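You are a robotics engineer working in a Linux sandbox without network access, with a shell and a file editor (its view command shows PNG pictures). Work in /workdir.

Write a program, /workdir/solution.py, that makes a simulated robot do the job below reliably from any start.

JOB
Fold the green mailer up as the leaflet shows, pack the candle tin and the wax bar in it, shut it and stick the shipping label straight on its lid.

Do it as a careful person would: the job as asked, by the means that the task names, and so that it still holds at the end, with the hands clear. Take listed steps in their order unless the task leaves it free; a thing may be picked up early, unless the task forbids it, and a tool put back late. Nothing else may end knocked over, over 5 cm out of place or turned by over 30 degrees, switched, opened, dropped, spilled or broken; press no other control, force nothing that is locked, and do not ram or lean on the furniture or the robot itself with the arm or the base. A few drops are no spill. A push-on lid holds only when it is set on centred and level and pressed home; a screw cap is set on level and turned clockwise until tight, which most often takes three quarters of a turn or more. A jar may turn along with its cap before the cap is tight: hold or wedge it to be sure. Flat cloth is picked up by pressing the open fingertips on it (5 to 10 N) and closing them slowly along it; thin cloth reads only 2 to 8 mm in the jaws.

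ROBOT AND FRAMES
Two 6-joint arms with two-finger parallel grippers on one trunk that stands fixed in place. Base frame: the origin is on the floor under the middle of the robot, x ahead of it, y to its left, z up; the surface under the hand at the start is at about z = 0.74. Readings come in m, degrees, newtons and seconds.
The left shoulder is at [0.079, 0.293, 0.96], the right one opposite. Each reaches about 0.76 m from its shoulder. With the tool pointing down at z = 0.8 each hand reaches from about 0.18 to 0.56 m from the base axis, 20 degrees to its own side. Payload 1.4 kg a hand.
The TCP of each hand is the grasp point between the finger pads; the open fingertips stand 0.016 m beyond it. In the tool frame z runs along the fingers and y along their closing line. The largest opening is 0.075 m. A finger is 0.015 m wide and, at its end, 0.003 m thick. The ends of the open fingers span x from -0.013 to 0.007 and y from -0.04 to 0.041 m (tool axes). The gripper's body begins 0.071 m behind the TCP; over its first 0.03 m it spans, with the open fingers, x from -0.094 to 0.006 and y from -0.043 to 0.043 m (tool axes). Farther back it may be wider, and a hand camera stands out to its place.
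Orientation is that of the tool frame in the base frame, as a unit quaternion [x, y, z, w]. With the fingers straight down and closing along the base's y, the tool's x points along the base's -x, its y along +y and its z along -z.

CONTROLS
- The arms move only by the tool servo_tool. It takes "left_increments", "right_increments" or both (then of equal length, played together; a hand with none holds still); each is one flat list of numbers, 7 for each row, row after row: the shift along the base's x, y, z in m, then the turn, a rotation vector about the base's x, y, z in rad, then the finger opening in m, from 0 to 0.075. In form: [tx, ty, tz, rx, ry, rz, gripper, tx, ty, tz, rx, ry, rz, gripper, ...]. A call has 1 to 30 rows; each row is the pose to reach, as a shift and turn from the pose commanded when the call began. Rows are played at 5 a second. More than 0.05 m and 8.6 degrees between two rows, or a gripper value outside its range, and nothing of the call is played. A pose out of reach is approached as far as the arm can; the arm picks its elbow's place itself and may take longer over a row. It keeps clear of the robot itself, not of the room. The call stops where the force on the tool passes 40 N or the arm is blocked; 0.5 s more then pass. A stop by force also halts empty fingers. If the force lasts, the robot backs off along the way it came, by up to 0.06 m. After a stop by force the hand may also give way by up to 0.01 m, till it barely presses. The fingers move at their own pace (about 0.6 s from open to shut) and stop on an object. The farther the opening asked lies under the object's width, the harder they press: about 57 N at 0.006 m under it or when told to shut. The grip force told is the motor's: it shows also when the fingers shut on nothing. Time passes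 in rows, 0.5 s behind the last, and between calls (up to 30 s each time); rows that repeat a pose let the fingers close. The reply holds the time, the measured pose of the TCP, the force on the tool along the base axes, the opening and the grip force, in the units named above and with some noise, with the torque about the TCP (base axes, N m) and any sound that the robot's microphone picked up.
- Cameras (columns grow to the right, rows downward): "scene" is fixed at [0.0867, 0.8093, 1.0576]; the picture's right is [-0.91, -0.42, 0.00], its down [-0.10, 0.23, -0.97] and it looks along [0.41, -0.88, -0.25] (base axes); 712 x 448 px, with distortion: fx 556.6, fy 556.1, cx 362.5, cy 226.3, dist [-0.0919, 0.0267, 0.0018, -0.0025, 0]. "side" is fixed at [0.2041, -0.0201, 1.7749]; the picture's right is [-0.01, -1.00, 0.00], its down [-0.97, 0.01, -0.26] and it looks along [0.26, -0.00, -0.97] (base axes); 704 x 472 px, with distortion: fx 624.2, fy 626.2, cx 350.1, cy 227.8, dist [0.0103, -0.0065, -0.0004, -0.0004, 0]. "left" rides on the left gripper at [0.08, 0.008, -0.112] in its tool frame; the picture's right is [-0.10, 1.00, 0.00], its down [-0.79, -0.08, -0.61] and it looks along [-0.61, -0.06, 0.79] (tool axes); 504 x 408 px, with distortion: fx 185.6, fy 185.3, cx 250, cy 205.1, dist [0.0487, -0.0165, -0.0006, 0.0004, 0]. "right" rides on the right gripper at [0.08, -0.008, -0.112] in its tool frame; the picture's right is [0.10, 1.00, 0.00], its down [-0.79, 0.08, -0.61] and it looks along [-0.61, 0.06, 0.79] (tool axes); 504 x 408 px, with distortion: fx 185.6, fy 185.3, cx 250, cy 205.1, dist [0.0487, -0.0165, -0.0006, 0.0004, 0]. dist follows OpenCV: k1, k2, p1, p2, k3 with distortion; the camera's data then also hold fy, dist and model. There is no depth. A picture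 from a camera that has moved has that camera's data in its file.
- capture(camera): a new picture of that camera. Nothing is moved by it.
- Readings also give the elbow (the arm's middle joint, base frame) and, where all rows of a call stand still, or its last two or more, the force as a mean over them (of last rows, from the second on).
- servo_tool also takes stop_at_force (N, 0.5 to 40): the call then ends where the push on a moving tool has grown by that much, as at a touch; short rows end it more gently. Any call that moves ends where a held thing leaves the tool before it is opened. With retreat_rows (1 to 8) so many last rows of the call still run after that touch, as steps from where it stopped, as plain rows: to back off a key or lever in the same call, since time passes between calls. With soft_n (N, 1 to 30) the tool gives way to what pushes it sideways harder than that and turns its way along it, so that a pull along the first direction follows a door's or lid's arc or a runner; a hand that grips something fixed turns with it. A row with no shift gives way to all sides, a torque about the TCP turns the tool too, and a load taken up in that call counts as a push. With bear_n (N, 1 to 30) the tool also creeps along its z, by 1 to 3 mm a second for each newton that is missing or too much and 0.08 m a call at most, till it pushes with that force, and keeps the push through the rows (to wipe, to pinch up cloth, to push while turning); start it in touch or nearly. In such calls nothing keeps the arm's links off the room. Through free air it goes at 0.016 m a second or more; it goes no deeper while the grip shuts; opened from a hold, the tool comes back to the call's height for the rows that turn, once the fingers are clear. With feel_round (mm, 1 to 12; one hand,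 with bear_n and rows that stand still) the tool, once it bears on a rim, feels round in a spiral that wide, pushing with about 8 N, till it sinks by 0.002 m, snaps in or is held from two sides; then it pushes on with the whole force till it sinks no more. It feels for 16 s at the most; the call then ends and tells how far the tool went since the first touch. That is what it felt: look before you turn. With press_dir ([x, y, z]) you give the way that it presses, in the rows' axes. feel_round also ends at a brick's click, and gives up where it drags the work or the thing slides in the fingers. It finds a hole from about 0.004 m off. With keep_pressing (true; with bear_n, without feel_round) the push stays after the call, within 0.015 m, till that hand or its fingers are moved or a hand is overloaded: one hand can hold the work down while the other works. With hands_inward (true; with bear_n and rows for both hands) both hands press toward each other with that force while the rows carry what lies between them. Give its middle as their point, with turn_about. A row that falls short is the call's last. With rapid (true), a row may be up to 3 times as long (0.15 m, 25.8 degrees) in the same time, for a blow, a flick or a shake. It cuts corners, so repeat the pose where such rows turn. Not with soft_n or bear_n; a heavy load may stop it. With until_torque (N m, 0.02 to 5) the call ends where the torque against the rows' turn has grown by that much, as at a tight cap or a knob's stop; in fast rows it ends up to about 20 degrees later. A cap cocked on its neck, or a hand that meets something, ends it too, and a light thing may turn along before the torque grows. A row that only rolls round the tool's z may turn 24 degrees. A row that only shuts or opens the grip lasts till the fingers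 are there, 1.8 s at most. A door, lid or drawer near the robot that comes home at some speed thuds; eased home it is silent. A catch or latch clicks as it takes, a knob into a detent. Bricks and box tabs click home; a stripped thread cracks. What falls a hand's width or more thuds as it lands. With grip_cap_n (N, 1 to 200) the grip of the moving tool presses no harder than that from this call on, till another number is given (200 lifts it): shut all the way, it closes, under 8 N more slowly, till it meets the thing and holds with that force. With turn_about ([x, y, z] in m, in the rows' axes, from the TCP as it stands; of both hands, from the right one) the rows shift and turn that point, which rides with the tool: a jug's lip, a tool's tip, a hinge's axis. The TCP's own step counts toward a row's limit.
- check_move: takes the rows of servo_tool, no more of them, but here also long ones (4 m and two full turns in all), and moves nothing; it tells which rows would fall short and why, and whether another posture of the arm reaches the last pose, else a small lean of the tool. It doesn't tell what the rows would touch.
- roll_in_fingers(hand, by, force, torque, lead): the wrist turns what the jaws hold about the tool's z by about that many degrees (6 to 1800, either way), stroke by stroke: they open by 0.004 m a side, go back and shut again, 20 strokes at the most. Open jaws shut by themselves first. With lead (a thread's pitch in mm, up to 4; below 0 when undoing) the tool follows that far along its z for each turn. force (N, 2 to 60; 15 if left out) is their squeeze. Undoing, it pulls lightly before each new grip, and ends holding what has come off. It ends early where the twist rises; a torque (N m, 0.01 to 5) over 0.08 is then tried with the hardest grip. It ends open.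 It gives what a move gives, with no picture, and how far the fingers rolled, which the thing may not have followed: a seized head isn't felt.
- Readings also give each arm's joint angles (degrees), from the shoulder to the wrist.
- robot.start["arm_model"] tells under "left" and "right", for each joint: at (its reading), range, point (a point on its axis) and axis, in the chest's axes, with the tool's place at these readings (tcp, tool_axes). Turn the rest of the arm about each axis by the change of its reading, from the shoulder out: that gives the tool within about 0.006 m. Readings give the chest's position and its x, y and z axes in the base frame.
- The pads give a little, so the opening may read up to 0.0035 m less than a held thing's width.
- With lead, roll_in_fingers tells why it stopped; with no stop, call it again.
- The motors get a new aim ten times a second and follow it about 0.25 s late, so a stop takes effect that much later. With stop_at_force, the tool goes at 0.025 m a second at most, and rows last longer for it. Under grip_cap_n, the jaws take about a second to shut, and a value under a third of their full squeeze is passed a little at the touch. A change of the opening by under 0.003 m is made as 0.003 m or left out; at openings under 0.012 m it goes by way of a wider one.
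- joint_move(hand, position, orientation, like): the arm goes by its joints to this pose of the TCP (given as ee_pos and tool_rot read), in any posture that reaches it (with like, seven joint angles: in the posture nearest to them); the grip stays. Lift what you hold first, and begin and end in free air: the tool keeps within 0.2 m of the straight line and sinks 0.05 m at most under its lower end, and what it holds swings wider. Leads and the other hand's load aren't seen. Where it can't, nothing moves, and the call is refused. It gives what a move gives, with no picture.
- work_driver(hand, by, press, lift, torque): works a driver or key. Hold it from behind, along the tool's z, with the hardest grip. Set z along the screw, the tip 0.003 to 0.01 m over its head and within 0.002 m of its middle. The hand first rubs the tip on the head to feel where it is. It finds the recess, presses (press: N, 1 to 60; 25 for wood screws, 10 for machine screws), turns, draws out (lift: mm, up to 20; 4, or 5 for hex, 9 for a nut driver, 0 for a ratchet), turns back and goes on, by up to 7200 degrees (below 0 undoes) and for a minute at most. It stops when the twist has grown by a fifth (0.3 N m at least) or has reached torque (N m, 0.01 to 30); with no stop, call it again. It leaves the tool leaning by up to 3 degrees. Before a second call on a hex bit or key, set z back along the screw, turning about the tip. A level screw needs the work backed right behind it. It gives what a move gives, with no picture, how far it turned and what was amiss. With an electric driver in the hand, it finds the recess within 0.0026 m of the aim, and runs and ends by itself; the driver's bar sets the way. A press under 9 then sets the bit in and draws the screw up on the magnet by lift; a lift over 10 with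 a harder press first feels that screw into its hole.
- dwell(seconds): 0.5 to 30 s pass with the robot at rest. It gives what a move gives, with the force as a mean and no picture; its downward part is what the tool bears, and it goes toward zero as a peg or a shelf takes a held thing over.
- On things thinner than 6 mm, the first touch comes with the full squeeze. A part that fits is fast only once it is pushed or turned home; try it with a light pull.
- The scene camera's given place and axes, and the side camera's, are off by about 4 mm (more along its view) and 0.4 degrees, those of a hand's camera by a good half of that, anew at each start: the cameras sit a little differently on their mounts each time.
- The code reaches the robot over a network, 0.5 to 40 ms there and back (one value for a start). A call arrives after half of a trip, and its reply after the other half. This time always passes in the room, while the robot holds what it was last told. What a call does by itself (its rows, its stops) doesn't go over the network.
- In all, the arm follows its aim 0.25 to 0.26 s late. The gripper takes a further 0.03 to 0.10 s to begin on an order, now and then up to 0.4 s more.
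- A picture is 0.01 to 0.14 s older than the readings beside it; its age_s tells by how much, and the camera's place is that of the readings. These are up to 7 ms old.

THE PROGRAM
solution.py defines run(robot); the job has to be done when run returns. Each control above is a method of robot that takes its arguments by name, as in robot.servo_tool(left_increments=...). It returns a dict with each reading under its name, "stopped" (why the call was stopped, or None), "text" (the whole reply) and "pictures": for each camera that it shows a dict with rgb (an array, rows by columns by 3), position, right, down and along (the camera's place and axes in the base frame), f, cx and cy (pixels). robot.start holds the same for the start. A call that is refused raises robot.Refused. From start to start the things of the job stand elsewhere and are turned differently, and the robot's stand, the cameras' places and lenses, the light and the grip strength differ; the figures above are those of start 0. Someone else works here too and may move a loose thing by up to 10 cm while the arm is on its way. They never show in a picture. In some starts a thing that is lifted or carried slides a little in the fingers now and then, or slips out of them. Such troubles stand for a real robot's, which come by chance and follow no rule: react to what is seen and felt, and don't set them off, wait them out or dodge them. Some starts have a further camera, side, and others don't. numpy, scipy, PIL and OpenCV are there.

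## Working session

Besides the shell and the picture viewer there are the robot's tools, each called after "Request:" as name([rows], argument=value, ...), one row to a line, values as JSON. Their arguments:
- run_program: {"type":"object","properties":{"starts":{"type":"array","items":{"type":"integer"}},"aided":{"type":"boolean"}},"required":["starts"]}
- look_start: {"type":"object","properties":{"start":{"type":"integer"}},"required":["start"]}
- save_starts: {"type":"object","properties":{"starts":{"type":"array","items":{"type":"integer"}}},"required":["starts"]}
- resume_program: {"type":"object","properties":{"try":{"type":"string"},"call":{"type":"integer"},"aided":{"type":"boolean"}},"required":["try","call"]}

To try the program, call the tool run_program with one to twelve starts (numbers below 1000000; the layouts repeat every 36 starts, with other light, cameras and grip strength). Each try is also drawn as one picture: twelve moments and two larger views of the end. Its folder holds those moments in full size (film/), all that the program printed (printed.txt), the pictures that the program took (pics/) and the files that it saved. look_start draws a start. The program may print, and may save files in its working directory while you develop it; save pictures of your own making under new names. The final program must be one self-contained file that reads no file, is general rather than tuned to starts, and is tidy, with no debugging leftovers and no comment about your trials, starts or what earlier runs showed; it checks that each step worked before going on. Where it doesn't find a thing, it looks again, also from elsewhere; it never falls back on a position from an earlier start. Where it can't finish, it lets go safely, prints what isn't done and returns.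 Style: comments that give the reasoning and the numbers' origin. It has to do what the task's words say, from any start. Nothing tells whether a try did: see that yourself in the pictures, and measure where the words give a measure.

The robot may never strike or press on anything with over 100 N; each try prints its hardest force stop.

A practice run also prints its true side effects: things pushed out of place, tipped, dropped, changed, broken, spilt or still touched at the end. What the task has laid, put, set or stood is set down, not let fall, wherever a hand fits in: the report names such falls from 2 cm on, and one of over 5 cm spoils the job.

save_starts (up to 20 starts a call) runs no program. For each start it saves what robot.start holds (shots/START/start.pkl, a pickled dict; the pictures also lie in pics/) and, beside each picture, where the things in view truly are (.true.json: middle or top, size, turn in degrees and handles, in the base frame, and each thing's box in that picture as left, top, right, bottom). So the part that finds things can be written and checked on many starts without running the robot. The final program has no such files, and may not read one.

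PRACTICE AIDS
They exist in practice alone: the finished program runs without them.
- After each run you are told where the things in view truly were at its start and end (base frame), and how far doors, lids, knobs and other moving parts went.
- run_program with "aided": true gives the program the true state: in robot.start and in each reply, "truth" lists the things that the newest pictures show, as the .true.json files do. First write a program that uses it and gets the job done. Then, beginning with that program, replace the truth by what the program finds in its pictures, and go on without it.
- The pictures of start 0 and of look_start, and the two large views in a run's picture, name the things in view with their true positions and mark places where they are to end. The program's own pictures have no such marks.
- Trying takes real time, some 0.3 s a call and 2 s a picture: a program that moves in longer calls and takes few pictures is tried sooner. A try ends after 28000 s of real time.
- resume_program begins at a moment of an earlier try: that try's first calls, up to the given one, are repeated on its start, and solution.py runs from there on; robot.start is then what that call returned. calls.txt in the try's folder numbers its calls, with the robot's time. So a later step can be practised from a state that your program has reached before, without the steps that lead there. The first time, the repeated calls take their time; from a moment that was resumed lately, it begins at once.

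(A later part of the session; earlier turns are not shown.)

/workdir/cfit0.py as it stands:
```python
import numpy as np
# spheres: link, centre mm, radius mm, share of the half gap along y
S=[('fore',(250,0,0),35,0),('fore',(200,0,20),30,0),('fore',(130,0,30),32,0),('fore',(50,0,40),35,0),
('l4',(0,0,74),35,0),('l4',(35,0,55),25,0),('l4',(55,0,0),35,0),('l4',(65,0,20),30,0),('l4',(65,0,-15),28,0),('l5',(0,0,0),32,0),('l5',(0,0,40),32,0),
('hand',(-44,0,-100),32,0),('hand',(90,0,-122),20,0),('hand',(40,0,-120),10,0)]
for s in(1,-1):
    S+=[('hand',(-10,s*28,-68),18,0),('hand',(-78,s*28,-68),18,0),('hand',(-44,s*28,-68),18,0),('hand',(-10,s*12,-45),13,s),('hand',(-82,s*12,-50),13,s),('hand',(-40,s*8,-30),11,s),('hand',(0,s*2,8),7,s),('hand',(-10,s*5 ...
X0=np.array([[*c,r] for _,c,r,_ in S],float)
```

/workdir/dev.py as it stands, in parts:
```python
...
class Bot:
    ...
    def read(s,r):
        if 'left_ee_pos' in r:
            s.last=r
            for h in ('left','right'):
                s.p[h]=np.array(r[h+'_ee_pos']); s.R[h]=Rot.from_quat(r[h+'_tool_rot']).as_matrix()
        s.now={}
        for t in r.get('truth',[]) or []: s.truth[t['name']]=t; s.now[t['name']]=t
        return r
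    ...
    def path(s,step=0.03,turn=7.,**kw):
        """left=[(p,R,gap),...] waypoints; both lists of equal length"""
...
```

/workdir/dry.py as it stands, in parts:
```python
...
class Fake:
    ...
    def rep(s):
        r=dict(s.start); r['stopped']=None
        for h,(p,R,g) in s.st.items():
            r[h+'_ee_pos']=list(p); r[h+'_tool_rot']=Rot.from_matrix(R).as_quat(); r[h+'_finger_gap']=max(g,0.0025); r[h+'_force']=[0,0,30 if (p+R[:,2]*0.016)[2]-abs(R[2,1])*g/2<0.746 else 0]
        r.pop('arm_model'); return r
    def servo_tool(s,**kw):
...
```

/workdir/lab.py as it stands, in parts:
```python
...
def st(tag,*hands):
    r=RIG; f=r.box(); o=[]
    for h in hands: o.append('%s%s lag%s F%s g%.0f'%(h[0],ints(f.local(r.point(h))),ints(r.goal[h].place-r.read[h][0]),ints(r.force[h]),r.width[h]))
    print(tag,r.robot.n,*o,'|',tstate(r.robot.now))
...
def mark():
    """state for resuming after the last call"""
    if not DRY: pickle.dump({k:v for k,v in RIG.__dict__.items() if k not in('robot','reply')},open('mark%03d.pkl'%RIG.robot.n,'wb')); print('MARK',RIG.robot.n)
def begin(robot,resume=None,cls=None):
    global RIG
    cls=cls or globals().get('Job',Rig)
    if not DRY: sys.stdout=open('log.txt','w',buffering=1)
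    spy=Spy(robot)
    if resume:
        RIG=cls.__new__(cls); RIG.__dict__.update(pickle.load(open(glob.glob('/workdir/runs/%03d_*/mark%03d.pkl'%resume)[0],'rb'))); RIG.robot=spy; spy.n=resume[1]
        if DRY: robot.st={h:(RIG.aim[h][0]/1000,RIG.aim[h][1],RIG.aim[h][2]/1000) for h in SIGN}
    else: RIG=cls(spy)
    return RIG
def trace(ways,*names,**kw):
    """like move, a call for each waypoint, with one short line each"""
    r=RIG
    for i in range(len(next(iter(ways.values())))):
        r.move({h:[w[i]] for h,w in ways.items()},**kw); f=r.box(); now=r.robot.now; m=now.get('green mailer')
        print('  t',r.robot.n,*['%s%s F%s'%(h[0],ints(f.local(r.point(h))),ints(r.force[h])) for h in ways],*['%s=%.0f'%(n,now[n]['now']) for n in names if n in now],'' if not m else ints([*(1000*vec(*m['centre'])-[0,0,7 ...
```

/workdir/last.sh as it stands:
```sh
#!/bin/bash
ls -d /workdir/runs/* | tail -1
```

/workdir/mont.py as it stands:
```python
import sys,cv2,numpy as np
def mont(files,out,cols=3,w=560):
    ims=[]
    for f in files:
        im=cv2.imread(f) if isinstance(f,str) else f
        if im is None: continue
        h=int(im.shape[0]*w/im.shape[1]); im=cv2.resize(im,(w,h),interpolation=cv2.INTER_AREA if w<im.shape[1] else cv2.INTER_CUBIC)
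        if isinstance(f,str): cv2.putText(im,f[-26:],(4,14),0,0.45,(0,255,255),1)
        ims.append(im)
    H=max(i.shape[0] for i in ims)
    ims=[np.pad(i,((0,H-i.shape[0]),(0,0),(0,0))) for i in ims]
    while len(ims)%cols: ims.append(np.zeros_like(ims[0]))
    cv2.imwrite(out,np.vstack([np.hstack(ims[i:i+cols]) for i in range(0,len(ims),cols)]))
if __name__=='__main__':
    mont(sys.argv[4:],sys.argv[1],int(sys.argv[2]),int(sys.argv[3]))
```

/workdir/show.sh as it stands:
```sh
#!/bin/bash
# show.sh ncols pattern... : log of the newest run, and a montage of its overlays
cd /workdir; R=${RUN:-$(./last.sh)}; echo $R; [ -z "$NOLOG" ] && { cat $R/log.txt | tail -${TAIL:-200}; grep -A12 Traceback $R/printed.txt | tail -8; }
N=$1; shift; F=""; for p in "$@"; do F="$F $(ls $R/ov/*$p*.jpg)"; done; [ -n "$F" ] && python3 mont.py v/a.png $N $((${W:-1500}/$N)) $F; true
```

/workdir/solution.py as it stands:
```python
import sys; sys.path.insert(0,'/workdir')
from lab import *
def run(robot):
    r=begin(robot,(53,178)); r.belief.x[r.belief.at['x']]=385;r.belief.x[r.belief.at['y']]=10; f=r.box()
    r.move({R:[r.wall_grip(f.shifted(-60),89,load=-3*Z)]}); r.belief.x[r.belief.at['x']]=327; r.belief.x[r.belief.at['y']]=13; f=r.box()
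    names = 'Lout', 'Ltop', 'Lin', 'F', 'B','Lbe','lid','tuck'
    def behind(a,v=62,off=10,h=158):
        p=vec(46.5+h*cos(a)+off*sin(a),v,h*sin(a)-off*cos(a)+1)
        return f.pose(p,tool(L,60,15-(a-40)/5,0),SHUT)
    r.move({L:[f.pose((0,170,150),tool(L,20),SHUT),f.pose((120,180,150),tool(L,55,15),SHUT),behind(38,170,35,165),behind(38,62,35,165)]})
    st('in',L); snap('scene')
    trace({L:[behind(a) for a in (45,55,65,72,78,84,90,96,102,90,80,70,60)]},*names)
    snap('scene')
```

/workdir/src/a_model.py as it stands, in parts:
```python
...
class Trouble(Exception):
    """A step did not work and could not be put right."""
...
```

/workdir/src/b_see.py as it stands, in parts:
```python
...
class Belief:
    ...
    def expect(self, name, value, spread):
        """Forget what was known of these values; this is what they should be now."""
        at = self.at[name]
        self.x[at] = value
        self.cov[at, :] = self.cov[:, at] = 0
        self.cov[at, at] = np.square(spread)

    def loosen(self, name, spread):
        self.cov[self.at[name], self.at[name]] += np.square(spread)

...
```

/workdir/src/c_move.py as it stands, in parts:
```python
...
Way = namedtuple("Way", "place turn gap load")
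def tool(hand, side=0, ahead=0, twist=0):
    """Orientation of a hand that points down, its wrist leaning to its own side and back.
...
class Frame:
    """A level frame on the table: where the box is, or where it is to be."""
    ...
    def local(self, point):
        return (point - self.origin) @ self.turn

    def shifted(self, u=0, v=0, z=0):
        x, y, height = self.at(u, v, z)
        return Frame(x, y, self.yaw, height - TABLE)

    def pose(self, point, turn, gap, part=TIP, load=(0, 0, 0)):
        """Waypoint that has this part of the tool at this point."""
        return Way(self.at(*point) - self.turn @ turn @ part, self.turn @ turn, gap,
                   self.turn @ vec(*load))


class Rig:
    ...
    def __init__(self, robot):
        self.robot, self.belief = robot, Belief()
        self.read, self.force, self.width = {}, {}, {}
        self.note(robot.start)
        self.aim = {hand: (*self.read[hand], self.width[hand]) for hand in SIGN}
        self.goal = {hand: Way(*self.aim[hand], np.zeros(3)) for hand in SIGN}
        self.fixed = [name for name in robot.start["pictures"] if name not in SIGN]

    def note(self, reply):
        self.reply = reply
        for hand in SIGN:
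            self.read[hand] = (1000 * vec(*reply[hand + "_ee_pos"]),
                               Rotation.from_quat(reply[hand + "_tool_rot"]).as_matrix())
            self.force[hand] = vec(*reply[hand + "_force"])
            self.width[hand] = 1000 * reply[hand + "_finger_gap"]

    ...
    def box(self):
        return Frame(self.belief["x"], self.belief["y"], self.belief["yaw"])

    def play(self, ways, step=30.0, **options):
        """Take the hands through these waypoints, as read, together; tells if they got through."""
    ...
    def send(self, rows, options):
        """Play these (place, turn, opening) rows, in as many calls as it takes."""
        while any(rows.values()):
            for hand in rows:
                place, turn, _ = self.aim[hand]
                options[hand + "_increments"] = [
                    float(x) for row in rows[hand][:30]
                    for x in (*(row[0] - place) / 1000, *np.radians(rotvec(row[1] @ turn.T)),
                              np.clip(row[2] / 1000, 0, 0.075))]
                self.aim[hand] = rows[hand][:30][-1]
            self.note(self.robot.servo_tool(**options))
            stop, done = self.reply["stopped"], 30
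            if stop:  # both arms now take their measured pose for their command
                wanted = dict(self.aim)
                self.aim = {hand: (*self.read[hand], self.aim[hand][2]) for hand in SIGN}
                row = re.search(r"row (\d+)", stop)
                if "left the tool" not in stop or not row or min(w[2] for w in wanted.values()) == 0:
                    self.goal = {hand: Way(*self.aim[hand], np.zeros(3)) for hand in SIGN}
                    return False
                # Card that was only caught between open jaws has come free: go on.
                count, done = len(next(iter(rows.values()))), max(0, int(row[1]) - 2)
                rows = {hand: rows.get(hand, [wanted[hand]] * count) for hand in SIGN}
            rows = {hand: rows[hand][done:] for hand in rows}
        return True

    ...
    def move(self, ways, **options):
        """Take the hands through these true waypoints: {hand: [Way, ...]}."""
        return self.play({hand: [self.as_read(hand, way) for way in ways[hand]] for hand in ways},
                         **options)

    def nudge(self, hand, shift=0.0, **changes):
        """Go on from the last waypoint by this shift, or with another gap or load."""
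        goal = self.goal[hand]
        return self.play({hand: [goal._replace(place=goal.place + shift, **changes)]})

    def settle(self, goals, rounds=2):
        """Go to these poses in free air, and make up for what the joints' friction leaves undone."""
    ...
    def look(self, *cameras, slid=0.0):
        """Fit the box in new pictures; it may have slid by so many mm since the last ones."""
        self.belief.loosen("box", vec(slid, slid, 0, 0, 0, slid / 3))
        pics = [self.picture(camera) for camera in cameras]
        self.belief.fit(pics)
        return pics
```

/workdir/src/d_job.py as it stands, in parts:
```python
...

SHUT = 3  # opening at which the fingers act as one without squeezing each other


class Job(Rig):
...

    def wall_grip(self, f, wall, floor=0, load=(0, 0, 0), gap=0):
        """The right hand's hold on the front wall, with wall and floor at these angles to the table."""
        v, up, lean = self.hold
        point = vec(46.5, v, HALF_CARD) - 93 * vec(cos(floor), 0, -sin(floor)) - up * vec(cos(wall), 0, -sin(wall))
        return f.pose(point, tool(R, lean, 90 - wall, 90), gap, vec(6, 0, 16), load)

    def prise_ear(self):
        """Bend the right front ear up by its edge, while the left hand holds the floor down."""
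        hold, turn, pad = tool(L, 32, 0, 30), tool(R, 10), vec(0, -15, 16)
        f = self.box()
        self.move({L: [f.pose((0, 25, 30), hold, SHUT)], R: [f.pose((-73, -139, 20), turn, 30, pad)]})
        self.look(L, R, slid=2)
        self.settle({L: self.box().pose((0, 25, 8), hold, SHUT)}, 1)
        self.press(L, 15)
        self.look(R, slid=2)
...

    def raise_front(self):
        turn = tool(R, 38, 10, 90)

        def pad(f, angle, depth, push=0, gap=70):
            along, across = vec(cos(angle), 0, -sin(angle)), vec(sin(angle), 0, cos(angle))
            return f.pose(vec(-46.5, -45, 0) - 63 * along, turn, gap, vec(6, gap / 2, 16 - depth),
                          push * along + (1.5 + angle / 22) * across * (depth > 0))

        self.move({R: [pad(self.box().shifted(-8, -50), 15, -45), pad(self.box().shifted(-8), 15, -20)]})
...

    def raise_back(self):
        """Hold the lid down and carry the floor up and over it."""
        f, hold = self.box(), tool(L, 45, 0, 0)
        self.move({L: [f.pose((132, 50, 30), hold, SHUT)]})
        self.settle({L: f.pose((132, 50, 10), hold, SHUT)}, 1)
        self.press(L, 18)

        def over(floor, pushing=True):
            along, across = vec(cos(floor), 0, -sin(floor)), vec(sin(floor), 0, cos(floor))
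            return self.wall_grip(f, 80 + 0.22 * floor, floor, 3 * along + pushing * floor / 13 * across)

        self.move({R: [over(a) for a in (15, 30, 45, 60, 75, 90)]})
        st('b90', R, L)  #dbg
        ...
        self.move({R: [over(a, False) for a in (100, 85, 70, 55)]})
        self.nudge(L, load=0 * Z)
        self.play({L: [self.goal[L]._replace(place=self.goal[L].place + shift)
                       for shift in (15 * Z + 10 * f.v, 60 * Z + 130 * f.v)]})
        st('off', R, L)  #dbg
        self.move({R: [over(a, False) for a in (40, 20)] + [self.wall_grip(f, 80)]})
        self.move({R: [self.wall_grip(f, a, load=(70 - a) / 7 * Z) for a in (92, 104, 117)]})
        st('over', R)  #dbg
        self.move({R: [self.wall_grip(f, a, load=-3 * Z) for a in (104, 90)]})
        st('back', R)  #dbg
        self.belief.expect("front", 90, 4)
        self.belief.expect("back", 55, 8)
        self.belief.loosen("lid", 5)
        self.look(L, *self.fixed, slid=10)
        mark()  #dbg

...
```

```bash
cd /workdir && W=1100 ./show.sh 2 _
```

```text
/workdir/runs/054_start26
in 180 l(193 62 70) lag(5 -1 5) F(7 1 -1) g2 | F=89 Rfe=20 Lbe=89 B=40 Lfe=89 (349 10 2 2 -3)
  snap 181 F=89 Rfe=20 Lbe=89 B=40 Lfe=89 (349 10 2 2 -3)
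  t 182 l(164 62 102) F(6 1 -2) F=89 B=47 Lbe=89 lid=3 tuck=0 (349 10 2 2 -3)
  t 183 l(149 63 120) F(5 1 -1) F=89 B=54 Lbe=89 lid=4 tuck=0 (349 10 2 2 -3)
  t 184 l(127 64 134) F(5 0 -2) Ltop=80 F=90 B=61 Lbe=89 lid=4 tuck=0 (349 10 2 3 -3)
  t 185 l(110 64 143) F(5 1 -2) Ltop=80 F=90 B=67 Lbe=89 lid=5 tuck=0 (349 10 4 4 -3)
  t 186 l(92 64 148) F(6 2 -3) Ltop=80 F=90 B=73 Lbe=89 lid=6 tuck=0 (349 10 4 4 -3)
  t 187 l(76 64 152) F(6 0 -2) Ltop=80 F=91 B=76 Lbe=89 lid=9 tuck=0 (349 10 4 5 -3)
  t 188 l(62 65 153) F(6 1 -2) Ltop=80 F=91 B=76 Lbe=89 lid=15 tuck=0 (348 11 4 6 -3)
  t 189 l(49 64 153) F(6 2 -3) Ltop=80 F=91 B=76 Lbe=90 lid=23 tuck=0 (348 11 4 6 -3)
  t 190 l(28 64 152) F(6 -0 -2) Ltop=80 F=91 B=91 Lbe=89 lid=12 tuck=0 (347 11 4 5 -3)
  t 191 l(59 63 156) F(-4 -1 0) Ltop=80 F=90 B=91 lid=8 tuck=0 (347 11 2 3 -3)
  t 192 l(85 62 152) F(-4 -0 0) Ltop=80 F=89 B=91 lid=8 tuck=0 (347 11 2 3 -3)
  t 193 l(109 62 144) F(-5 -1 1) Ltop=80 F=89 B=91 lid=8 tuck=0 (347 11 2 3 -3)
  t 194 l(136 62 131) F(-5 -1 2) F=89 B=91 lid=8 tuck=0 (346 11 2 3 -3)
  snap 195 F=89 Rfe=20 B=91 lid=8 Lfe=89 (346 11 2 3 -3)
```

```bash
cd /workdir
for r in 050 051; do echo == $r; tail -22 runs/${r}_*/log.txt | cut -c1-190; done; grep -n "trace\|grip_cap" runs/050_*/solution.py runs/051_*/solution.py | cut -c1-220
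```

```text
== 050
  t 154 r(-76 -55 103) F(-1 -1 2) l(-6 191 19) F(4 3 -2) Lout=14 Ltop=5 Lin=4 Lfe=81 Lbe=65 F=42 B=41 (356 -7 36 31 0)
  t 155 r(-72 -65 72) F(-4 -6 0) l(-7 172 19) F(4 4 -3) Lout=15 Ltop=10 Lin=10 Lfe=81 Lbe=65 F=69 B=40 (364 -21 20 12 -1)
  t 156 r(-53 -52 53) F(-3 -3 0) l(-10 155 23) F(3 2 -2) Lout=32 Ltop=10 Lin=9 Lfe=81 Lbe=65 F=83 B=40 (382 -6 8 4 -2)
  t 157 r(-45 -43 40) F(-3 -7 10) l(-10 143 31) F(-1 3 0) Lout=38 Ltop=12 Lin=11 Lfe=87 Lbe=65 F=92 B=41 (385 7 -0 0 -3)
  snap 158 Ltop=12 Lin=11 Lout=38 F=92 Rfe=20 Lfe=87 Lbe=65 Rout=3 Rtop=4 B=41 (385 7 -0 0 -3)
  t 159 l(-10 119 48) F(1 2 -2) Lout=63 Ltop=1 Lin=1 Lfe=88 Lbe=67 F=92 B=41 (385 7 -0 0 -3)
  t 160 l(-11 96 55) F(1 2 -3) Lout=86 Ltop=1 Lin=1 Lfe=89 Lbe=86 F=92 B=41 (385 7 -0 0 -3)
  t 161 l(-5 96 100) F(1 1 -2) Lout=86 Ltop=3 Lin=2 Lfe=89 Lbe=86 F=92 B=41 (385 8 0 0 -3)
  t 162 l(-7 74 104) F(-3 2 2) Lout=90 Ltop=12 Lin=10 Lfe=90 Lbe=90 F=92 B=41 (385 8 -0 0 -3)
  snap 163 Lin=10 Ltop=12 F=92 Rfe=20 Lout=90 Lfe=90 Rout=3 Lbe=90 Rtop=4 B=41 (385 8 -0 0 -3)
  t 164 l(-9 64 89) F(-3 2 2) Lout=90 Ltop=36 Lin=14 Lfe=90 Lbe=90 F=92 B=41 (385 8 -0 0 -3)
  t 165 l(-11 71 63) F(-3 1 2) Lout=84 Ltop=75 Lin=13 Lfe=89 Lbe=85 F=92 B=41 (385 8 -0 0 -3)
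  snap 166 Ltop=76 Lin=13 Lfe=89 Lout=84 F=92 Rfe=20 Lbe=84 Rout=3 Rtop=4 B=41 (385 8 -0 0 -3)
  t 167 l(-10 76 46) F(-3 1 6) Lout=82 Ltop=68 Lin=55 Lfe=89 Lbe=83 F=92 B=41 (385 8 -0 0 -3)
  t 168 l(-9 74 36) F(-5 0 4) Lout=85 Ltop=51 Lin=84 Lfe=89 Lbe=85 F=92 B=41 (385 8 -0 0 -3)
  t 169 l(-8 79 28) F(-4 1 1) Lout=88 Ltop=61 Lin=97 Lfe=89 Lbe=88 F=91 B=41 (385 8 -0 0 -3)
  t 170 l(-8 82 26) F(-4 2 2) Lout=90 Ltop=67 Lin=106 Lfe=89 Lbe=89 F=91 B=41 (385 8 -0 0 -3)
pinch 171 r(-47 -42 40) lag(2 1 1) F(-2 -1 9) g2 l(-8 86 26) lag(0 3 -2) F(-5 -1 1) g8 | Lfe=89 Lin=111 Lout=90 Ltop=69 F=91 Rfe=20 Lbe=89 Rout=2 B=41 Rtop=2 (384 9 -0 0 -3)
  snap 173 Lfe=89 Lin=111 Lout=90 Ltop=69 F=91 Rfe=20 Lbe=89 Rout=2 B=41 Rtop=2 (384 9 -0 0 -3)
free 175 r(-47 -41 40) lag(2 0 1) F(-1 -1 8) g2 l(-5 86 91) lag(-2 3 3) F(1 -1 -2) g30 | Lin=58 F=92 Rfe=20 Ltop=40 Lfe=87 Lout=50 Lbe=65 Rout=2 Rtop=2 B=41 (384 9 0 0 -3)
free 176 r(-52 -42 38) lag(5 1 3) F(1 -0 -2) g45 l(-9 88 92) lag(1 1 3) F(1 0 -2) g30 | Lin=58 F=57 Rfe=20 Lfe=81 Ltop=40 Lout=49 Lbe=65 B=41 (390 9 4 5 -4)
  snap 178 Lin=58 F=57 Rfe=20 Lfe=81 Ltop=40 Lout=49 Lbe=65 B=41 (390 9 4 5 -4)
== 051
MARK 155
  t 156 l(-14 62 65) F(1 5 29) Lout=90 Ltop=61 Lin=13 Lfe=90 Lbe=90 F=92 B=40 (386 5 -0 0 -3)
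  t 157 l(-9 71 39) F(-2 1 4) Lout=89 Ltop=74 Lin=58 Lfe=89 Lbe=89 F=91 B=40 (386 5 -0 0 -3)
  t 158 l(-9 78 33) F(-3 0 3) Lout=88 Ltop=77 Lin=80 Lfe=89 Lbe=88 F=91 B=40 (386 5 -0 0 -3)
  t 159 l(-9 81 33) F(-4 1 0) Lout=89 Ltop=73 Lin=99 Lfe=89 Lbe=89 F=91 B=40 (386 6 0 0 -3)
pinch 160 r(-46 -44 40) lag(1 3 0) F(-2 -2 6) g2 l(-9 82 33) lag(1 7 -2) F(-2 -2 1) g12 | Lfe=89 Lin=105 Ltop=71 Lout=90 F=91 Rfe=20 Lbe=89 Rout=3 Rtop=3 B=40 (385 6 -0 0 -3)
down 161 l(-9 81 31) lag(2 7 -1) F(1 -5 14) g12 | Lfe=89 Lin=105 Lout=90 Ltop=71 F=91 Rfe=20 Lbe=89 Rout=3 Rtop=3 B=40 (385 6 -0 0 -3)
down 162 l(-9 81 26) lag(2 7 2) F(-0 -4 17) g12 | Lfe=89 Lin=105 Lout=90 Ltop=71 F=91 Rfe=20 Lbe=89 Rout=3 B=40 Rtop=3 (385 6 -0 0 -3)
down 163 l(-11 80 16) lag(4 7 10) F(0 -3 12) g12 | Lfe=89 Lout=90 Lin=107 Ltop=70 F=91 Rfe=20 Lbe=89 Rout=3 B=40 Rtop=3 (385 6 -0 0 -3)
pinch 164 r(-42 -39 42) lag(-2 -1 -2) F(0 1 4) g2 l(-12 90 19) lag(4 1 4) F(-1 -2 -0) g8 | Lfe=89 Lout=90 Lin=110 Ltop=70 F=91 Rfe=20 Lbe=89 B=40 (386 14 2 1 -1)
free 166 r(-43 -40 42) lag(-2 -1 -1) F(-0 -1 6) g2 l(-4 88 88) lag(-3 2 5) F(0 -0 -1) g30 | Lin=63 F=91 Ltop=40 Rfe=20 Lfe=87 Lout=54 Lbe=66 B=40 (386 14 2 1 0)
free 167 r(-51 -43 39) lag(4 2 2) F(4 1 -1) g46 l(-7 90 89) lag(-0 0 4) F(0 -0 -2) g30 | Lin=62 Rfe=20 F=56 Lfe=81 Ltop=40 Lout=51 Lbe=65 B=40 (389 15 4 4 -1)
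  snap 169 Lin=62 Rfe=20 F=56 Lfe=81 Ltop=40 Lout=51 Lbe=65 B=40 (390 15 4 4 -1)
```

```bash
cd /workdir
cat > solution.py <<'E'
import sys; sys.path.insert(0,'/workdir')
from lab import *
def run(robot):
    r=begin(robot,(51,155)); f=r.box()
    def finger(v, z, lean, gap=SHUT, push=(0, 0)):
        return f.pose((-4, v, z), tool(L, lean), gap, vec(0, -gap / 2, 16), (0, *push))
    names = 'Lout', 'Ltop', 'Lin', 'F', 'B'
    r.move({R:[r.wall_grip(f,68,load=-3*Z)]})
    trace({L: [finger(48,60,16,50),finger(48, 50, 14, 50), finger(54, 40, 8, 44), finger(64,36,4,32),finger(74, 36, 1, 23), finger(80, 36, -1, 16),finger(90,38,-2,0)]}, *names)
    st('p',L); mark()
    r.play({L:[r.goal[L]]},grip_cap_n=8); st('cap',L)
    for i in range(5):
        r.nudge(L,-3*Z,load=-6*Z); st('down',L)
    r.nudge(L,gap=30,load=0*Z); st('free',L)
E
python3 dry.py 26
```

```text
calls 15
```

Request:
resume_program(try="051_start26", call=155, aided=true)

```text
start 26: the program ran to its end; ended at 152 s after 15 calls; force stops 0; side effects: sp mailer front is still touched; sp mailer left inner is still touched; picture: runs/055_start26/film.png
truly, at the start (base frame, m): green mailer middle [0.326, 0.017, 0.741], turned -88.0 degrees; candle tin middle [0.334, 0.46, 0.75], turned 85.0 degrees; green mailer inside top [0.33, 0.017, 0.743], turned -88.0 degrees; wax bar middle [0.411, 0.292, 0.749], turned -117.0 degrees; shipping label middle [0.444, -0.267, 0.815], turned -67.0 degrees; green mailer left inner wall middle [0.319, 0.211, 0.741], turned to -0.0 degrees (shut 90.0, open 0.0); green mailer right front ear middle [0.254, -0.096, 0.741], turned to -0.0 degrees (shut 90.0, open 0.0); green mailer left wall top middle [0.32, 0.177, 0.741], turned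 to -0.0 degrees (shut 90.0, open 0.0); green mailer right outer wall middle [0.331, -0.108, 0.741], turned to -0.0 degrees (shut 90.0, open 0.0); green mailer front wall middle [0.249, 0.014, 0.741], turned to 0.0 degrees (shut 90.0, open 0.0); green mailer right wall top middle [0.332, -0.143, 0.741], turned to -0.0 degrees (shut 90.0, open 0.0); green mailer left outer wall middle [0.322, 0.142, 0.741], turned to -0.0 degrees (shut 90.0, open 0.0); green mailer right inner wall middle [0.334, -0.177, 0.741], turned to -0.0 degrees (shut 90.0, open 0.0); green mailer right back ear middle [0.407, -0.09, 0.741], turned to 0.0 degrees (shut 90.0, open 0.0); green mailer left front ear middle [0.246, 0.124, 0.741], turned to -0.0 degrees (shut 90.0, open 0.0); green mailer left back ear middle [0.399, 0.13, 0.741], turned to 0.0 degrees (shut 90.0, open 0.0)
truly, at the end (base frame, m): green mailer middle [0.389, 0.008, 0.742], turned -94.0 degrees; candle tin middle [0.334, 0.46, 0.75], turned 85.0 degrees; green mailer inside top [0.393, 0.008, 0.743], turned -94.0 degrees; wax bar middle [0.411, 0.292, 0.749], turned -117.0 degrees; shipping label middle [0.444, -0.268, 0.815], turned -67.0 degrees; green mailer left front ear middle [0.356, 0.101, 0.777], turned to 88.6 degrees (shut 90.0, open 0.0); green mailer left outer wall middle [0.396, 0.102, 0.773], turned to 88.4 degrees (shut 90.0, open 0.0); green mailer left inner wall middle [0.395, 0.087, 0.775], turned to 75.1 degrees (shut 90.0, open 0.0); green mailer left wall top middle [0.395, 0.099, 0.805], turned to 89.7 degrees (shut 90.0, open 0.0); green mailer front wall middle [0.331, 0.012, 0.77], turned to 67.9 degrees (shut 90.0, open 0.0); green mailer right front ear middle [0.33, -0.097, 0.772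], turned to 20.0 degrees (shut 90.0, open 0.0); green mailer left back ear middle [0.452, 0.095, 0.776], turned to 88.1 degrees (shut 90.0, open 0.0); green mailer right outer wall middle [0.381, -0.116, 0.743], turned to 3.0 degrees (shut 90.0, open 0.0); green mailer back wall middle [0.46, 0.003, 0.762], turned to 39.8 degrees (shut 90.0, open 0.0); green mailer right wall top middle [0.378, -0.151, 0.745], turned to 2.4 degrees (shut 90.0, open 0.0); green mailer left lid wing middle [0.524, 0.104, 0.811], turned to 1.3 degrees (shut 90.0, open 0.0)
truly, parts that move: green mailer left inner wall turns from 90 (shut) to 0 (open) degrees: -0 at the start, -0 to 76.1 on the way, 75.1 at the end; green mailer right front ear turns from 90 (shut) to 0 (open) degrees: -0 at the start, -0 to 20.2 on the way, 20 at the end; green mailer left wall top turns from 90 (shut) to 0 (open) degrees: -0 at the start, -0 to 101.2 on the way, 89.7 at the end; green mailer right outer wall turns from 90 (shut) to 0 (open) degrees: -0 at the start, -0 to 3.4 on the way, 3 at the end; green mailer front wall turns from 90 (shut) to 0 (open) degrees: 0 at the start, 0 to 91.9 on the way, 67.9 at the end; green mailer right wall top turns from 90 (shut) to 0 (open) degrees: -0 at the start, -0 to 4.6 on the way, 2.4 at the end; green mailer left outer wall turns from 90 (shut) to 0 (open) degrees: -0 at the start, -8.8 to 90.3 on the way, 88.4 at the end; green mailer right inner wall turns from 90 (shut) to 0 (open) degrees: -0 at the start, -0 to -0 on the way, -0 at the end
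```

```bash
cd /workdir && ./show.sh 2
```

```text
/workdir/runs/055_start26
  t 157 l(-6 67 58) F(-4 2 2) Lout=86 Ltop=81 Lin=12 F=68 B=40 (388 6 -0 0 -4)
  t 158 l(-7 70 48) F(-2 1 4) Lout=84 Ltop=94 Lin=16 F=68 B=40 (388 6 -0 0 -4)
  t 159 l(-6 72 40) F(-5 1 3) Lout=86 Ltop=91 Lin=35 F=68 B=40 (388 6 -0 0 -4)
  t 160 l(-5 73 38) F(-4 2 4) Lout=88 Ltop=101 Lin=37 F=68 B=40 (388 7 -0 0 -4)
  t 161 l(-5 79 38) F(-0 -1 2) Lout=88 Ltop=101 Lin=50 F=68 B=40 (388 7 -0 0 -4)
  STOP 162 run:9 stopped in row 1 (left hand): the held thing left the tool; the commanded pose is now the measured one
  t 162 l(-3 80 39) F(-0 1 0) Lout=89 Ltop=89 Lin=76 F=68 B=40 (390 8 0 0 -4)
  t 163 l(-4 81 39) F(-4 3 1) Lout=89 Ltop=89 Lin=76 F=68 B=40 (390 8 0 0 -4)
p 163 l(-4 81 39) lag(0 8 -1) F(-4 3 1) g16 | Ltop=89 Lin=76 Lout=89 Lfe=89 F=68 Rfe=20 Lbe=88 Rout=3 B=40 Rtop=3 (390 8 0 0 -4)
MARK 163
cap 164 l(-4 82 39) lag(-0 7 -2) F(-4 2 1) g16 | Ltop=90 Lin=76 Lfe=89 Lout=88 F=68 Rfe=20 Lbe=88 Rout=3 B=40 Rtop=3 (390 8 0 0 -4)
down 165 l(-4 82 38) lag(0 7 -2) F(3 -3 17) g16 | Ltop=89 Lin=76 Lfe=89 Lout=88 F=68 Rfe=20 Lbe=88 Rout=3 B=40 Rtop=2 (389 8 -0 0 -4)
down 166 l(-4 82 37) lag(-0 6 -4) F(1 -0 19) g16 | Ltop=89 Lin=76 Lfe=89 Lout=88 F=68 Rfe=20 Lbe=88 Rout=3 B=40 Rtop=2 (389 8 -0 0 -4)
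down 167 l(-4 82 33) lag(1 7 -4) F(2 -2 18) g18 | Ltop=89 Lin=76 Lfe=89 Lout=88 F=68 Rfe=20 Lbe=88 Rout=3 B=40 Rtop=2 (389 8 -0 0 -4)
down 168 l(-5 81 32) lag(1 7 -5) F(1 -1 20) g18 | Ltop=89 Lin=76 Lfe=89 Lout=88 F=68 Rfe=20 Lbe=88 Rout=3 B=40 Rtop=2 (389 8 -0 0 -4)
down 169 l(-5 81 28) lag(1 8 -4) F(2 -2 18) g19 | Lin=76 Lfe=89 Lout=88 Ltop=89 F=68 Rfe=20 Lbe=88 Rout=3 B=40 Rtop=2 (389 8 -0 0 -4)
free 170 l(-6 85 23) lag(1 5 -1) F(-4 0 -0) g30 | Lfe=89 Lout=88 Lin=75 Ltop=90 F=68 Rfe=20 Lbe=88 Rout=3 B=40 Rtop=2 (389 8 0 0 -4)
```

```bash
cd /workdir && python3 - <<'E'
import re
s=open('src/c_move.py').read()
old=s[s.index('                row = re.search(r"row'):s.index('                    self.goal = {hand: Way(*self.aim[hand]')]
new='''                row = re.search(r"row (\\d+) \\((\\w+) hand\\): the held thing left", stop)
                if not row or wanted[row[2]][2] == 0:
'''
s=s.replace(old,new); open('src/c_move.py','w').write(s)
E
grep -n "left the tool" -B1 -A1 runs/052_start26/printed.txt | head -5
cat > solution.py <<'E'
import sys; sys.path.insert(0,'/workdir')
from lab import *
def run(robot):
    r=begin(robot,(51,155)); f=r.box()
    def finger(v, z, lean, gap=SHUT, push=(0, 0)):
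        return f.pose((-4, v, z), tool(L, lean), gap, vec(0, -gap / 2, 16), (0, *push))
    names = 'Lout', 'Ltop', 'Lin', 'F', 'B'
    r.move({R:[r.wall_grip(f,68,load=-3*Z)]})
    trace({L: [finger(48,60,16,50),finger(46, 48, 14, 52), finger(48, 34, 8, 50), finger(54,22,4,43),finger(62, 14, 1, 34), finger(72, 13, 0, 24),finger(79,16,0,17),finger(84,20,0,11)]}, *names)
    st('p',L); mark()
    r.play({L:[r.goal[L]._replace(gap=0)]},grip_cap_n=12); st('cap',L)
    for i in range(3):
        r.nudge(L,-3*Z,load=-6*Z); st('down',L)
    r.nudge(L,gap=40,load=0*Z); st('free',L)
E
python3 dry.py 26
```

```text
calls 14
```

Request:
resume_program(try="051_start26", call=155, aided=true)

```text
start 26: the program ran to its end; ended at 152 s after 16 calls; force stops 0; side effects: sp mailer front is still touched; picture: runs/056_start26/film.png
truly, at the start (base frame, m): green mailer middle [0.326, 0.017, 0.741], turned -88.0 degrees; candle tin middle [0.334, 0.46, 0.75], turned 85.0 degrees; green mailer inside top [0.33, 0.017, 0.743], turned -88.0 degrees; wax bar middle [0.411, 0.292, 0.749], turned -117.0 degrees; shipping label middle [0.444, -0.267, 0.815], turned -67.0 degrees; green mailer left inner wall middle [0.319, 0.211, 0.741], turned to -0.0 degrees (shut 90.0, open 0.0); green mailer right front ear middle [0.254, -0.096, 0.741], turned to -0.0 degrees (shut 90.0, open 0.0); green mailer left wall top middle [0.32, 0.177, 0.741], turned to -0.0 degrees (shut 90.0, open 0.0); green mailer right outer wall middle [0.331, -0.108, 0.741], turned to -0.0 degrees (shut 90.0, open 0.0); green mailer front wall middle [0.249, 0.014, 0.741], turned to 0.0 degrees (shut 90.0, open 0.0); green mailer right wall top middle [0.332, -0.143, 0.741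], turned to -0.0 degrees (shut 90.0, open 0.0); green mailer left outer wall middle [0.322, 0.142, 0.741], turned to -0.0 degrees (shut 90.0, open 0.0); green mailer right inner wall middle [0.334, -0.177, 0.741], turned to -0.0 degrees (shut 90.0, open 0.0); green mailer right back ear middle [0.407, -0.09, 0.741], turned to 0.0 degrees (shut 90.0, open 0.0); green mailer left front ear middle [0.246, 0.124, 0.741], turned to -0.0 degrees (shut 90.0, open 0.0); green mailer left back ear middle [0.399, 0.13, 0.741], turned to 0.0 degrees (shut 90.0, open 0.0)
truly, at the end (base frame, m): green mailer middle [0.388, 0.01, 0.741], turned -93.0 degrees; candle tin middle [0.334, 0.46, 0.75], turned 85.0 degrees; green mailer inside top [0.392, 0.01, 0.743], turned -93.0 degrees; wax bar middle [0.411, 0.292, 0.749], turned -117.0 degrees; shipping label middle [0.444, -0.268, 0.815], turned -67.0 degrees; green mailer left outer wall middle [0.393, 0.104, 0.773], turned to 89.2 degrees (shut 90.0, open 0.0); green mailer left inner wall middle [0.393, 0.096, 0.775], turned to 98.7 degrees (shut 90.0, open 0.0); green mailer left front ear middle [0.354, 0.102, 0.777], turned to 89.0 degrees (shut 90.0, open 0.0); green mailer left wall top middle [0.393, 0.1, 0.805], turned to 80.6 degrees (shut 90.0, open 0.0); green mailer front wall middle [0.329, 0.014, 0.77], turned to 67.7 degrees (shut 90.0, open 0.0); green mailer right front ear middle [0.33, -0.096, 0.772], turned to 20.0 degrees (shut 90.0, open 0.0); green mailer left back ear middle [0.45, 0.097, 0.776], turned to 88.8 degrees (shut 90.0, open 0.0); green mailer right outer wall middle [0.38, -0.115, 0.743], turned to 3.3 degrees (shut 90.0, open 0.0); green mailer back wall middle [0.458, 0.006, 0.762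], turned to 39.8 degrees (shut 90.0, open 0.0); green mailer right wall top middle [0.378, -0.149, 0.745], turned to 2.0 degrees (shut 90.0, open 0.0); green mailer left lid wing middle [0.522, 0.107, 0.811], turned to 1.3 degrees (shut 90.0, open 0.0)
truly, parts that move: green mailer left inner wall turns from 90 (shut) to 0 (open) degrees: -0 at the start, -0 to 109.2 on the way, 98.7 at the end; green mailer right front ear turns from 90 (shut) to 0 (open) degrees: -0 at the start, -0 to 20.2 on the way, 20 at the end; green mailer left wall top turns from 90 (shut) to 0 (open) degrees: -0 at the start, -0 to 101.1 on the way, 80.6 at the end; green mailer right outer wall turns from 90 (shut) to 0 (open) degrees: -0 at the start, -0 to 3.3 on the way, 3.3 at the end; green mailer front wall turns from 90 (shut) to 0 (open) degrees: 0 at the start, 0 to 91.9 on the way, 67.7 at the end; green mailer right wall top turns from 90 (shut) to 0 (open) degrees: -0 at the start, -0 to 4.6 on the way, 2 at the end; green mailer left outer wall turns from 90 (shut) to 0 (open) degrees: -0 at the start, -8.8 to 90.3 on the way, 89.2 at the end; green mailer right inner wall turns from 90 (shut) to 0 (open) degrees: -0 at the start, -0 to -0 on the way, -0 at the end
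```

```bash
cd /workdir && ./show.sh 2
```

```text
/workdir/runs/056_start26
  t 157 l(-7 68 57) F(-4 2 2) Lout=86 Ltop=84 Lin=12 F=68 B=40 (388 7 -0 0 -4)
  t 158 l(-7 69 46) F(-0 1 4) Lout=85 Ltop=95 Lin=16 F=68 B=40 (388 7 -0 0 -4)
  t 159 l(-5 67 34) F(-5 1 2) Lout=89 Ltop=98 Lin=28 F=68 B=40 (388 7 -0 0 -4)
  t 160 l(-5 70 24) F(-4 2 4) Lout=88 Ltop=101 Lin=41 F=68 B=40 (388 7 -0 0 -4)
  t 161 l(-4 73 16) F(-3 1 2) Lout=88 Ltop=101 Lin=53 F=68 B=40 (388 7 -0 0 -4)
  t 162 l(-4 77 16) F(-4 1 1) Lout=89 Ltop=98 Lin=64 F=68 B=40 (388 7 -0 0 -4)
  STOP 163 run:9 stopped in row 1 (left hand): the held thing left the tool; the commanded pose is now the measured one
  t 164 l(-3 82 16) F(3 -4 2) Lout=89 Ltop=75 Lin=98 F=68 B=40 (388 7 -0 0 -4)
  STOP 165 run:9 stopped in row 1 (left hand): the held thing left the tool; the commanded pose is now the measured one
  t 166 l(-4 85 18) F(1 -2 1) Lout=90 Ltop=71 Lin=108 F=68 B=40 (388 9 0 0 -4)
p 166 l(-4 85 18) lag(-0 4 2) F(1 -2 1) g12 | Lout=90 Lin=108 Lfe=89 Ltop=71 F=68 Rfe=20 Lbe=89 Rout=3 B=40 Rtop=2 (388 9 0 0 -4)
MARK 166
cap 167 l(-4 87 18) lag(0 3 2) F(4 -5 -0) g10 | Lout=90 Lin=109 Lfe=89 Ltop=71 F=68 Rfe=20 Lbe=89 Rout=3 B=40 Rtop=2 (388 10 0 0 -4)
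down 168 l(-4 86 17) lag(1 2 1) F(3 -3 8) g10 | Lout=90 Lin=109 Lfe=89 Ltop=71 F=68 Rfe=20 Lbe=89 Rout=3 B=40 Rtop=2 (388 10 0 0 -3)
down 169 l(-5 86 16) lag(1 2 -1) F(2 -3 10) g10 | Lout=90 Lin=108 Lfe=89 Ltop=72 F=68 Rfe=20 Lbe=89 Rout=3 B=40 Rtop=2 (388 10 0 0 -3)
  EXTRA 170 run:13 {'heard': 'click'}
down 170 l(-4 86 15) lag(1 3 -3) F(0 -3 13) g10 | Lout=89 Lin=100 Lfe=89 Ltop=81 F=68 Rfe=20 Lbe=89 Rout=3 B=40 Rtop=2 (388 10 -0 0 -3)
free 171 l(-4 89 12) lag(0 0 -1) F(-3 1 0) g40 | Lout=89 Lin=99 Lfe=89 Ltop=81 F=68 Rfe=20 Lbe=89 Rout=3 B=40 Rtop=2 (388 10 -0 0 -3)
```

```bash
cd /workdir
python3 - <<'E'
s=open('src/c_move.py').read()
s=s.replace("if not row or wanted[row[2]][2] == 0:","if not row or row[2] in self.holds:")
s=s.replace("        self.read, self.force, self.width = {}, {}, {}\n","        self.read, self.force, self.width, self.holds = {}, {}, {}, {}\n        self.clicks = 0\n")
s=s.replace("        self.reply = reply\n","        self.reply = reply\n        self.clicks += \"click\" in str(reply.get(\"heard\"))\n")
s=s.replace("# Card that was only caught between open jaws has come free: go on.","# Card that was only caught between the jaws has come free: go on.")
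open('src/c_move.py','w').write(s)
s=open('src/d_job.py').read()
a=s.index('    def wall_grip'); b=s.index('    def prise_ear')
s=s[:a]+'''    def wall_grip(self, f, wall, floor=0, load=(0, 0, 0), gap=0, hand=R):
        """A hand's hold on the front wall, with wall and floor at these angles to the table."""
        _, v, up = self.holds.get(hand, ("front", 45 * SIGN[hand], 36))
        point = vec(46.5, v, HALF_CARD) - 93 * vec(cos(floor), 0, -sin(floor)) - up * vec(cos(wall), 0, -sin(wall))
        return f.pose(point, tool(hand, 38, 90 - wall, 90), gap, CORNER, load)

    def side_grip(self, f, load=(0, 0, 0)):
        """The left hand's hold on the left side wall."""
        _, u, up = self.holds[L]
        return f.pose((u, 90, up), tool(L), 0, load=load)

    def follow(self, *cameras):
        """The box is where the hand holds it; pictures tell the rest."""
        (hand, (wall, along, up)), = self.holds.items()
        across = self.point(hand, Y) - self.point(hand, 0 * Y)
        if wall == "front":
            across *= SIGN[hand]
            yaw, angle = np.degrees(np.arctan2(across[1], across[0])), np.degrees(np.arccos(across[2]))
            origin = self.point(hand, CORNER) - rot(yaw * Z) @ vec(-46.5 - up * cos(angle), along, 0)
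            origin[2] = TABLE
            self.belief.expect("front", angle, 2)
        else:
            yaw = np.degrees(np.arctan2(-across[0], across[1]))
            origin = self.point(hand) - rot(yaw * Z) @ vec(along, 90, up)
        self.belief.expect("box", (*origin, 0, 0, yaw), (4, 4, 2, 1.5, 1.5, 2))
        self.look(*cameras)

    def let_go(self, hand):
        del self.holds[hand]
        self.nudge(hand, load=0 * Z, gap=26)
        self.nudge(hand, -55 * self.goal[hand].turn[:, 2])

'''+s[b:]
s=s.replace('SHUT = 3  # opening at which the fingers act as one without squeezing each other\n','SHUT = 3  # opening at which the fingers act as one without squeezing each other\nCORNER = vec(6, 0, 16)  # of the fingertips, on the side away from their broad backs\n')
a=s.index('    def raise_front'); b=s.index('    def raise_back')
s=s[:a]+'''    def take_front(self, upto):
        """Hook a finger behind the front wall's edge, push the wall up and grip it."""
        turn = tool(R, 38, 10, 90)

        def pad(f, angle, depth, push=0, gap=70):
            along, across = vec(cos(angle), 0, -sin(angle)), vec(sin(angle), 0, cos(angle))
            return f.pose(vec(-46.5, -45, 0) - 63 * along, turn, gap, vec(6, gap / 2, 16 - depth),
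                          push * along + (1.5 + angle / 22) * across * (depth > 0))

        angle = self.belief["front"]
        self.move({R: [pad(self.box().shifted(-8, -50), angle, -45), pad(self.box().shifted(-8), angle, -20)]})
        self.look(R, "scene", slid=4)
        mark()  #dbg
        f, angle = self.box(), self.belief["front"]
        if angle < 8:
            raise Trouble("the front wall stayed down")
        depth = min(63 * sin(angle) - 3, 12)
        self.settle({R: pad(f.shifted(-8), angle, depth)._replace(load=0 * Z)}, 1)
        steps = [(a, depth, 7, 70) for a in (angle, angle + 5, 30, 37, 45) if angle <= a <= 45]
        steps += [(55, 17, 4, 60), (upto - 12, 22, 0, 45), (upto - 4, 26, 0, 28), (upto, 28, 0, 14)]
        self.move({R: [pad(f, max(a, angle), *rest) for a, *rest in steps]}, step=7)
        st('s80', R)  #dbg
        self.move({R: [self.wall_grip(f, upto, gap=4)]})
        self.grip_front(R)

    def grip_front(self, hand):
        self.play({hand: [self.goal[hand]._replace(gap=0)]}, grip_cap_n=200)
        st('grip', hand)  #dbg
        _, v, z = self.box().local(self.point(hand, CORNER))
        self.holds[hand] = "front", v, z

    def raise_front(self):
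        self.take_front(80)
        self.nudge(L, load=0 * Z)
        self.nudge(L, 25 * Z + 10 * self.box().v)
        self.follow(L, R, *self.fixed)
        mark()  #dbg

'''+s[b:]
s=s.replace('''        f, hold = self.box(), tool(L, 45, 0, 0)
        self.move({L: [f.pose((132, 50, 30), hold, SHUT)]})
        self.settle({L: f.pose((132, 50, 10), hold, SHUT)}, 1)''','''        f, hold = self.box(), tool(L, 45, 0, 45)
        self.move({L: [f.pose((155, 50, 30), hold, SHUT)]})
        self.settle({L: f.pose((155, 50, 10), hold, SHUT)}, 1)''')
a=s.index("        self.move({R: [self.wall_grip(f, a, load=-3 * Z) for a in (104, 90)]})")
s=s[:a]+'''        self.move({R: [self.wall_grip(f, a, load=-3 * Z) for a in (104, 90, LEANING)]})
        st('back', R)  #dbg
        self.belief.expect("back", 49, 8)
        self.belief.loosen("lid", 5)
        self.follow(L, *self.fixed)
        mark()  #dbg

    def fold_ears(self, hand):
        """Push both ears of a side round with one fingertip, far enough for them to stay."""
        s = SIGN[hand]
        for wall, end in (("front", -1), ("back", 1)):
            def behind(ear, reach=33, off=6, force=0, up=0):
                angle = self.belief[wall] + (end > 0) * min(ear / 6, 6)
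                hinge, inward = vec(end * cos(angle), 0, sin(angle)), vec(-end * sin(angle), 0, cos(angle))
                along, face = cos(ear) * s * Y + sin(ear) * inward, sin(ear) * s * Y - cos(ear) * inward
                point = vec(end * 46.5, s * 90, up) + 32 * hinge + reach * along + off * face
                turn = tool(hand, 42, min(25, ear / 2.4)) if end > 0 else tool(hand, 28, max(0, 18 - ear / 5), -90)
                return self.frame().pose(point, turn, SHUT, load=-force * face)

            off, up = (26, 9) if end > 0 else (20, 4)
            self.move({hand: [behind(0, 70, 20, up=55)]})
            self.follow(hand, *self.fixed)
            self.move({hand: [behind(0, reach, off, up=up) for reach in (60, 26)]})
            trace({hand: [behind(ear, force=1 + ear / 50) for ear in range(0, 141, 20)]}, hand[0].upper() + wall[0] + 'e', 'F', 'B', step=10)
            self.move({hand: [behind(90), behind(70, off=14), behind(60, 45, 25, up=50)]})
            self.belief.expect(f"{hand} {wall} ear", 68, 8)
        mark()  #dbg

    def frame(self):
        """Like box, for a box that may be held above the table."""
        return self.box().shifted(z=self.belief["z"] - TABLE)

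    def finger(self, f, hand, v, z, lean, gap=SHUT, push=(0, 0)):
        """The tip of the inner finger at this place across a side wall."""
        s = SIGN[hand]
        return f.pose((-5, s * v, z), tool(hand, lean), gap, vec(0, -s * gap / 2, 16), (0, s * push[0], push[1]))

    def raise_left(self):
        """Lift the box, and set it down with the left flap on a finger."""
        f = self.box()
        self.move({R: [self.wall_grip(f.shifted(z=115), 66)], L: [self.finger(f, L, 265, 70, 45)]})
        self.move({L: [self.finger(f, L, v, 28, 45) for v in (265, 200)]})
        trace({R: [self.wall_grip(f.shifted(z=z), LEANING, load=-3 * Z) for z in (80, 50, 20, 0)],
               L: [self.finger(f, L, v, z, 45) for v, z in ((185, 25), (165, 25), (150, 27), (138, 35))]}, 'Lout', 'Lfe', 'Lbe', 'F')
        self.move({L: [self.finger(f, L, 120, 47, 42), self.finger(f, L, 99, 53, 38, push=(-2, 0))]})

    def raise_right(self):
        """Raise the right flap in the air, above whatever stands beside the box."""
        f, low = self.frame(), self.box()
        self.move({R: [self.finger(f, R, v, z, 45) for v, z in ((265, 70), (265, -55), (205, -55))]})
        trace({R: [self.finger(f, R, v, z, 45) for v, z in ((200, -25), (185, 0), (165, 17), (150, 27), (138, 35), (120, 47))]}, 'Rout', 'Rfe', 'Rbe', 'F')
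        self.move({R: [self.finger(g, R, 99, 53, 38, push=(-2, 0)) for g in (f, low)],
                   L: [self.side_grip(f), self.side_grip(low, -4 * Z)]})

    def roll(self, hand):
        """Roll the inner wall over the ears, and click its tab into the floor."""
        f, H = self.box(), hand[0].upper()
        self.move({hand: [self.finger(f, hand, *row) for row in (
            (99, 100, 35, SHUT, (-2, 0)), (78, 100, 30, SHUT, (-2, 0)), (60, 90, 25, 25, (-2, 0)),
            (50, 70, 20, 48, (-1, -1)))]})
        trace({hand: [self.finger(f, hand, *row) for row in (
            (48, 60, 16, 50), (46, 48, 14, 52), (48, 34, 8, 50), (54, 22, 4, 43), (62, 15, 1, 34),
            (72, 15, 0, 24), (79, 19, 0, 17), (84, 24, 0, 11))]}, H + 'out', H + 'top', H + 'in', 'F', 'B')
        self.play({hand: [self.goal[hand]._replace(gap=0)]}, grip_cap_n=12)
        clicks = self.clicks
        for _ in range(5):
            self.nudge(hand, -3 * Z, load=-8 * Z)
            st('down', hand)  #dbg
            if self.clicks > clicks:
                break
        else:
            raise Trouble(f"the {hand} tab did not click")
        for part, angle in (("outer", 89.5), ("top", 80), ("inner", 99), ("front ear", 89), ("back ear", 89)):
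            self.belief.expect(f"{hand} {part}", angle, 1)

    def left_side(self):
        self.move({R: [self.wall_grip(Frame(380, self.belief["y"]), LEANING, load=-3 * Z)]})
        self.follow()
        self.fold_ears(L)
        self.follow(L, *self.fixed)
        self.raise_left()
        self.roll(L)
        self.follow(L, *self.fixed)
        self.nudge(L, load=0 * Z, gap=20)
        self.settle({L: self.box().pose((-8, 90, 25), tool(L), 20)}, 1)
        self.play({L: [self.goal[L]._replace(gap=0)]}, grip_cap_n=30)
        u, _, z = self.box().local(self.point(L))
        self.let_go(R)
        self.holds[L] = "side", u, z
        self.belief.expect("front", 55, 5)
        st('hand', L, R)  #dbg
        mark()  #dbg

    def right_side(self):
        f = self.box().shifted(z=135)
        self.move({L: [self.side_grip(f)], R: [f.pose((-80, -160, 80), tool(R, 30, 10, 0), SHUT)]})
        self.follow()
        self.fold_ears(R)
        self.follow(R, *self.fixed)
        self.raise_right()
        self.roll(R)
        self.nudge(R, load=0 * Z, gap=26)
        self.nudge(R, 75 * Z)
        self.follow(R, *self.fixed)
        mark()  #dbg
'''
s=s.replace('CORNER = vec(6, 0, 16)','LEANING = 68  # the front wall, while the sides are rolled: from 76 on its ears prop the wall tops\nCORNER = vec(6, 0, 16)')
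open('src/d_job.py','w').write(s)
s=open('lab.py').read()
s=s.replace("RIG.robot=spy; spy.n=resume[1]","RIG.robot=spy; spy.n=resume[1]\n        if 'holds' not in RIG.__dict__: RIG.holds={R:('front',*RIG.hold[:2])} if 'hold' in RIG.__dict__ else {}; RIG.clicks=0")
open('lab.py','w').write(s)
s=open('dry.py').read()
s=s.replace("r.pop('arm_model'); return r","r.pop('arm_model'); r['heard']='click'; return r")
open('dry.py','w').write(s)
E
cat > solution.py <<'E'
import sys; sys.path.insert(0,'/workdir')
from lab import *
def run(robot):
    r=begin(robot,(47,89))
    r.raise_back(); r.left_side(); r.right_side()
E
ls runs/047_start26/mark*; python3 dry.py 26
```

```text
runs/047_start26/mark077.pkl
runs/047_start26/mark089.pkl
runs/047_start26/mark117.pklDRY raise_back:179 {'tl': (-11, 1, '')}
DRY raise_back:185 {'tl': (-11, 0, '')}
DRY raise_back:188 {'tl': (-11, 0, '')}
DRY raise_back:191 {'tl': (-11, 0, '')}
calls 113
```

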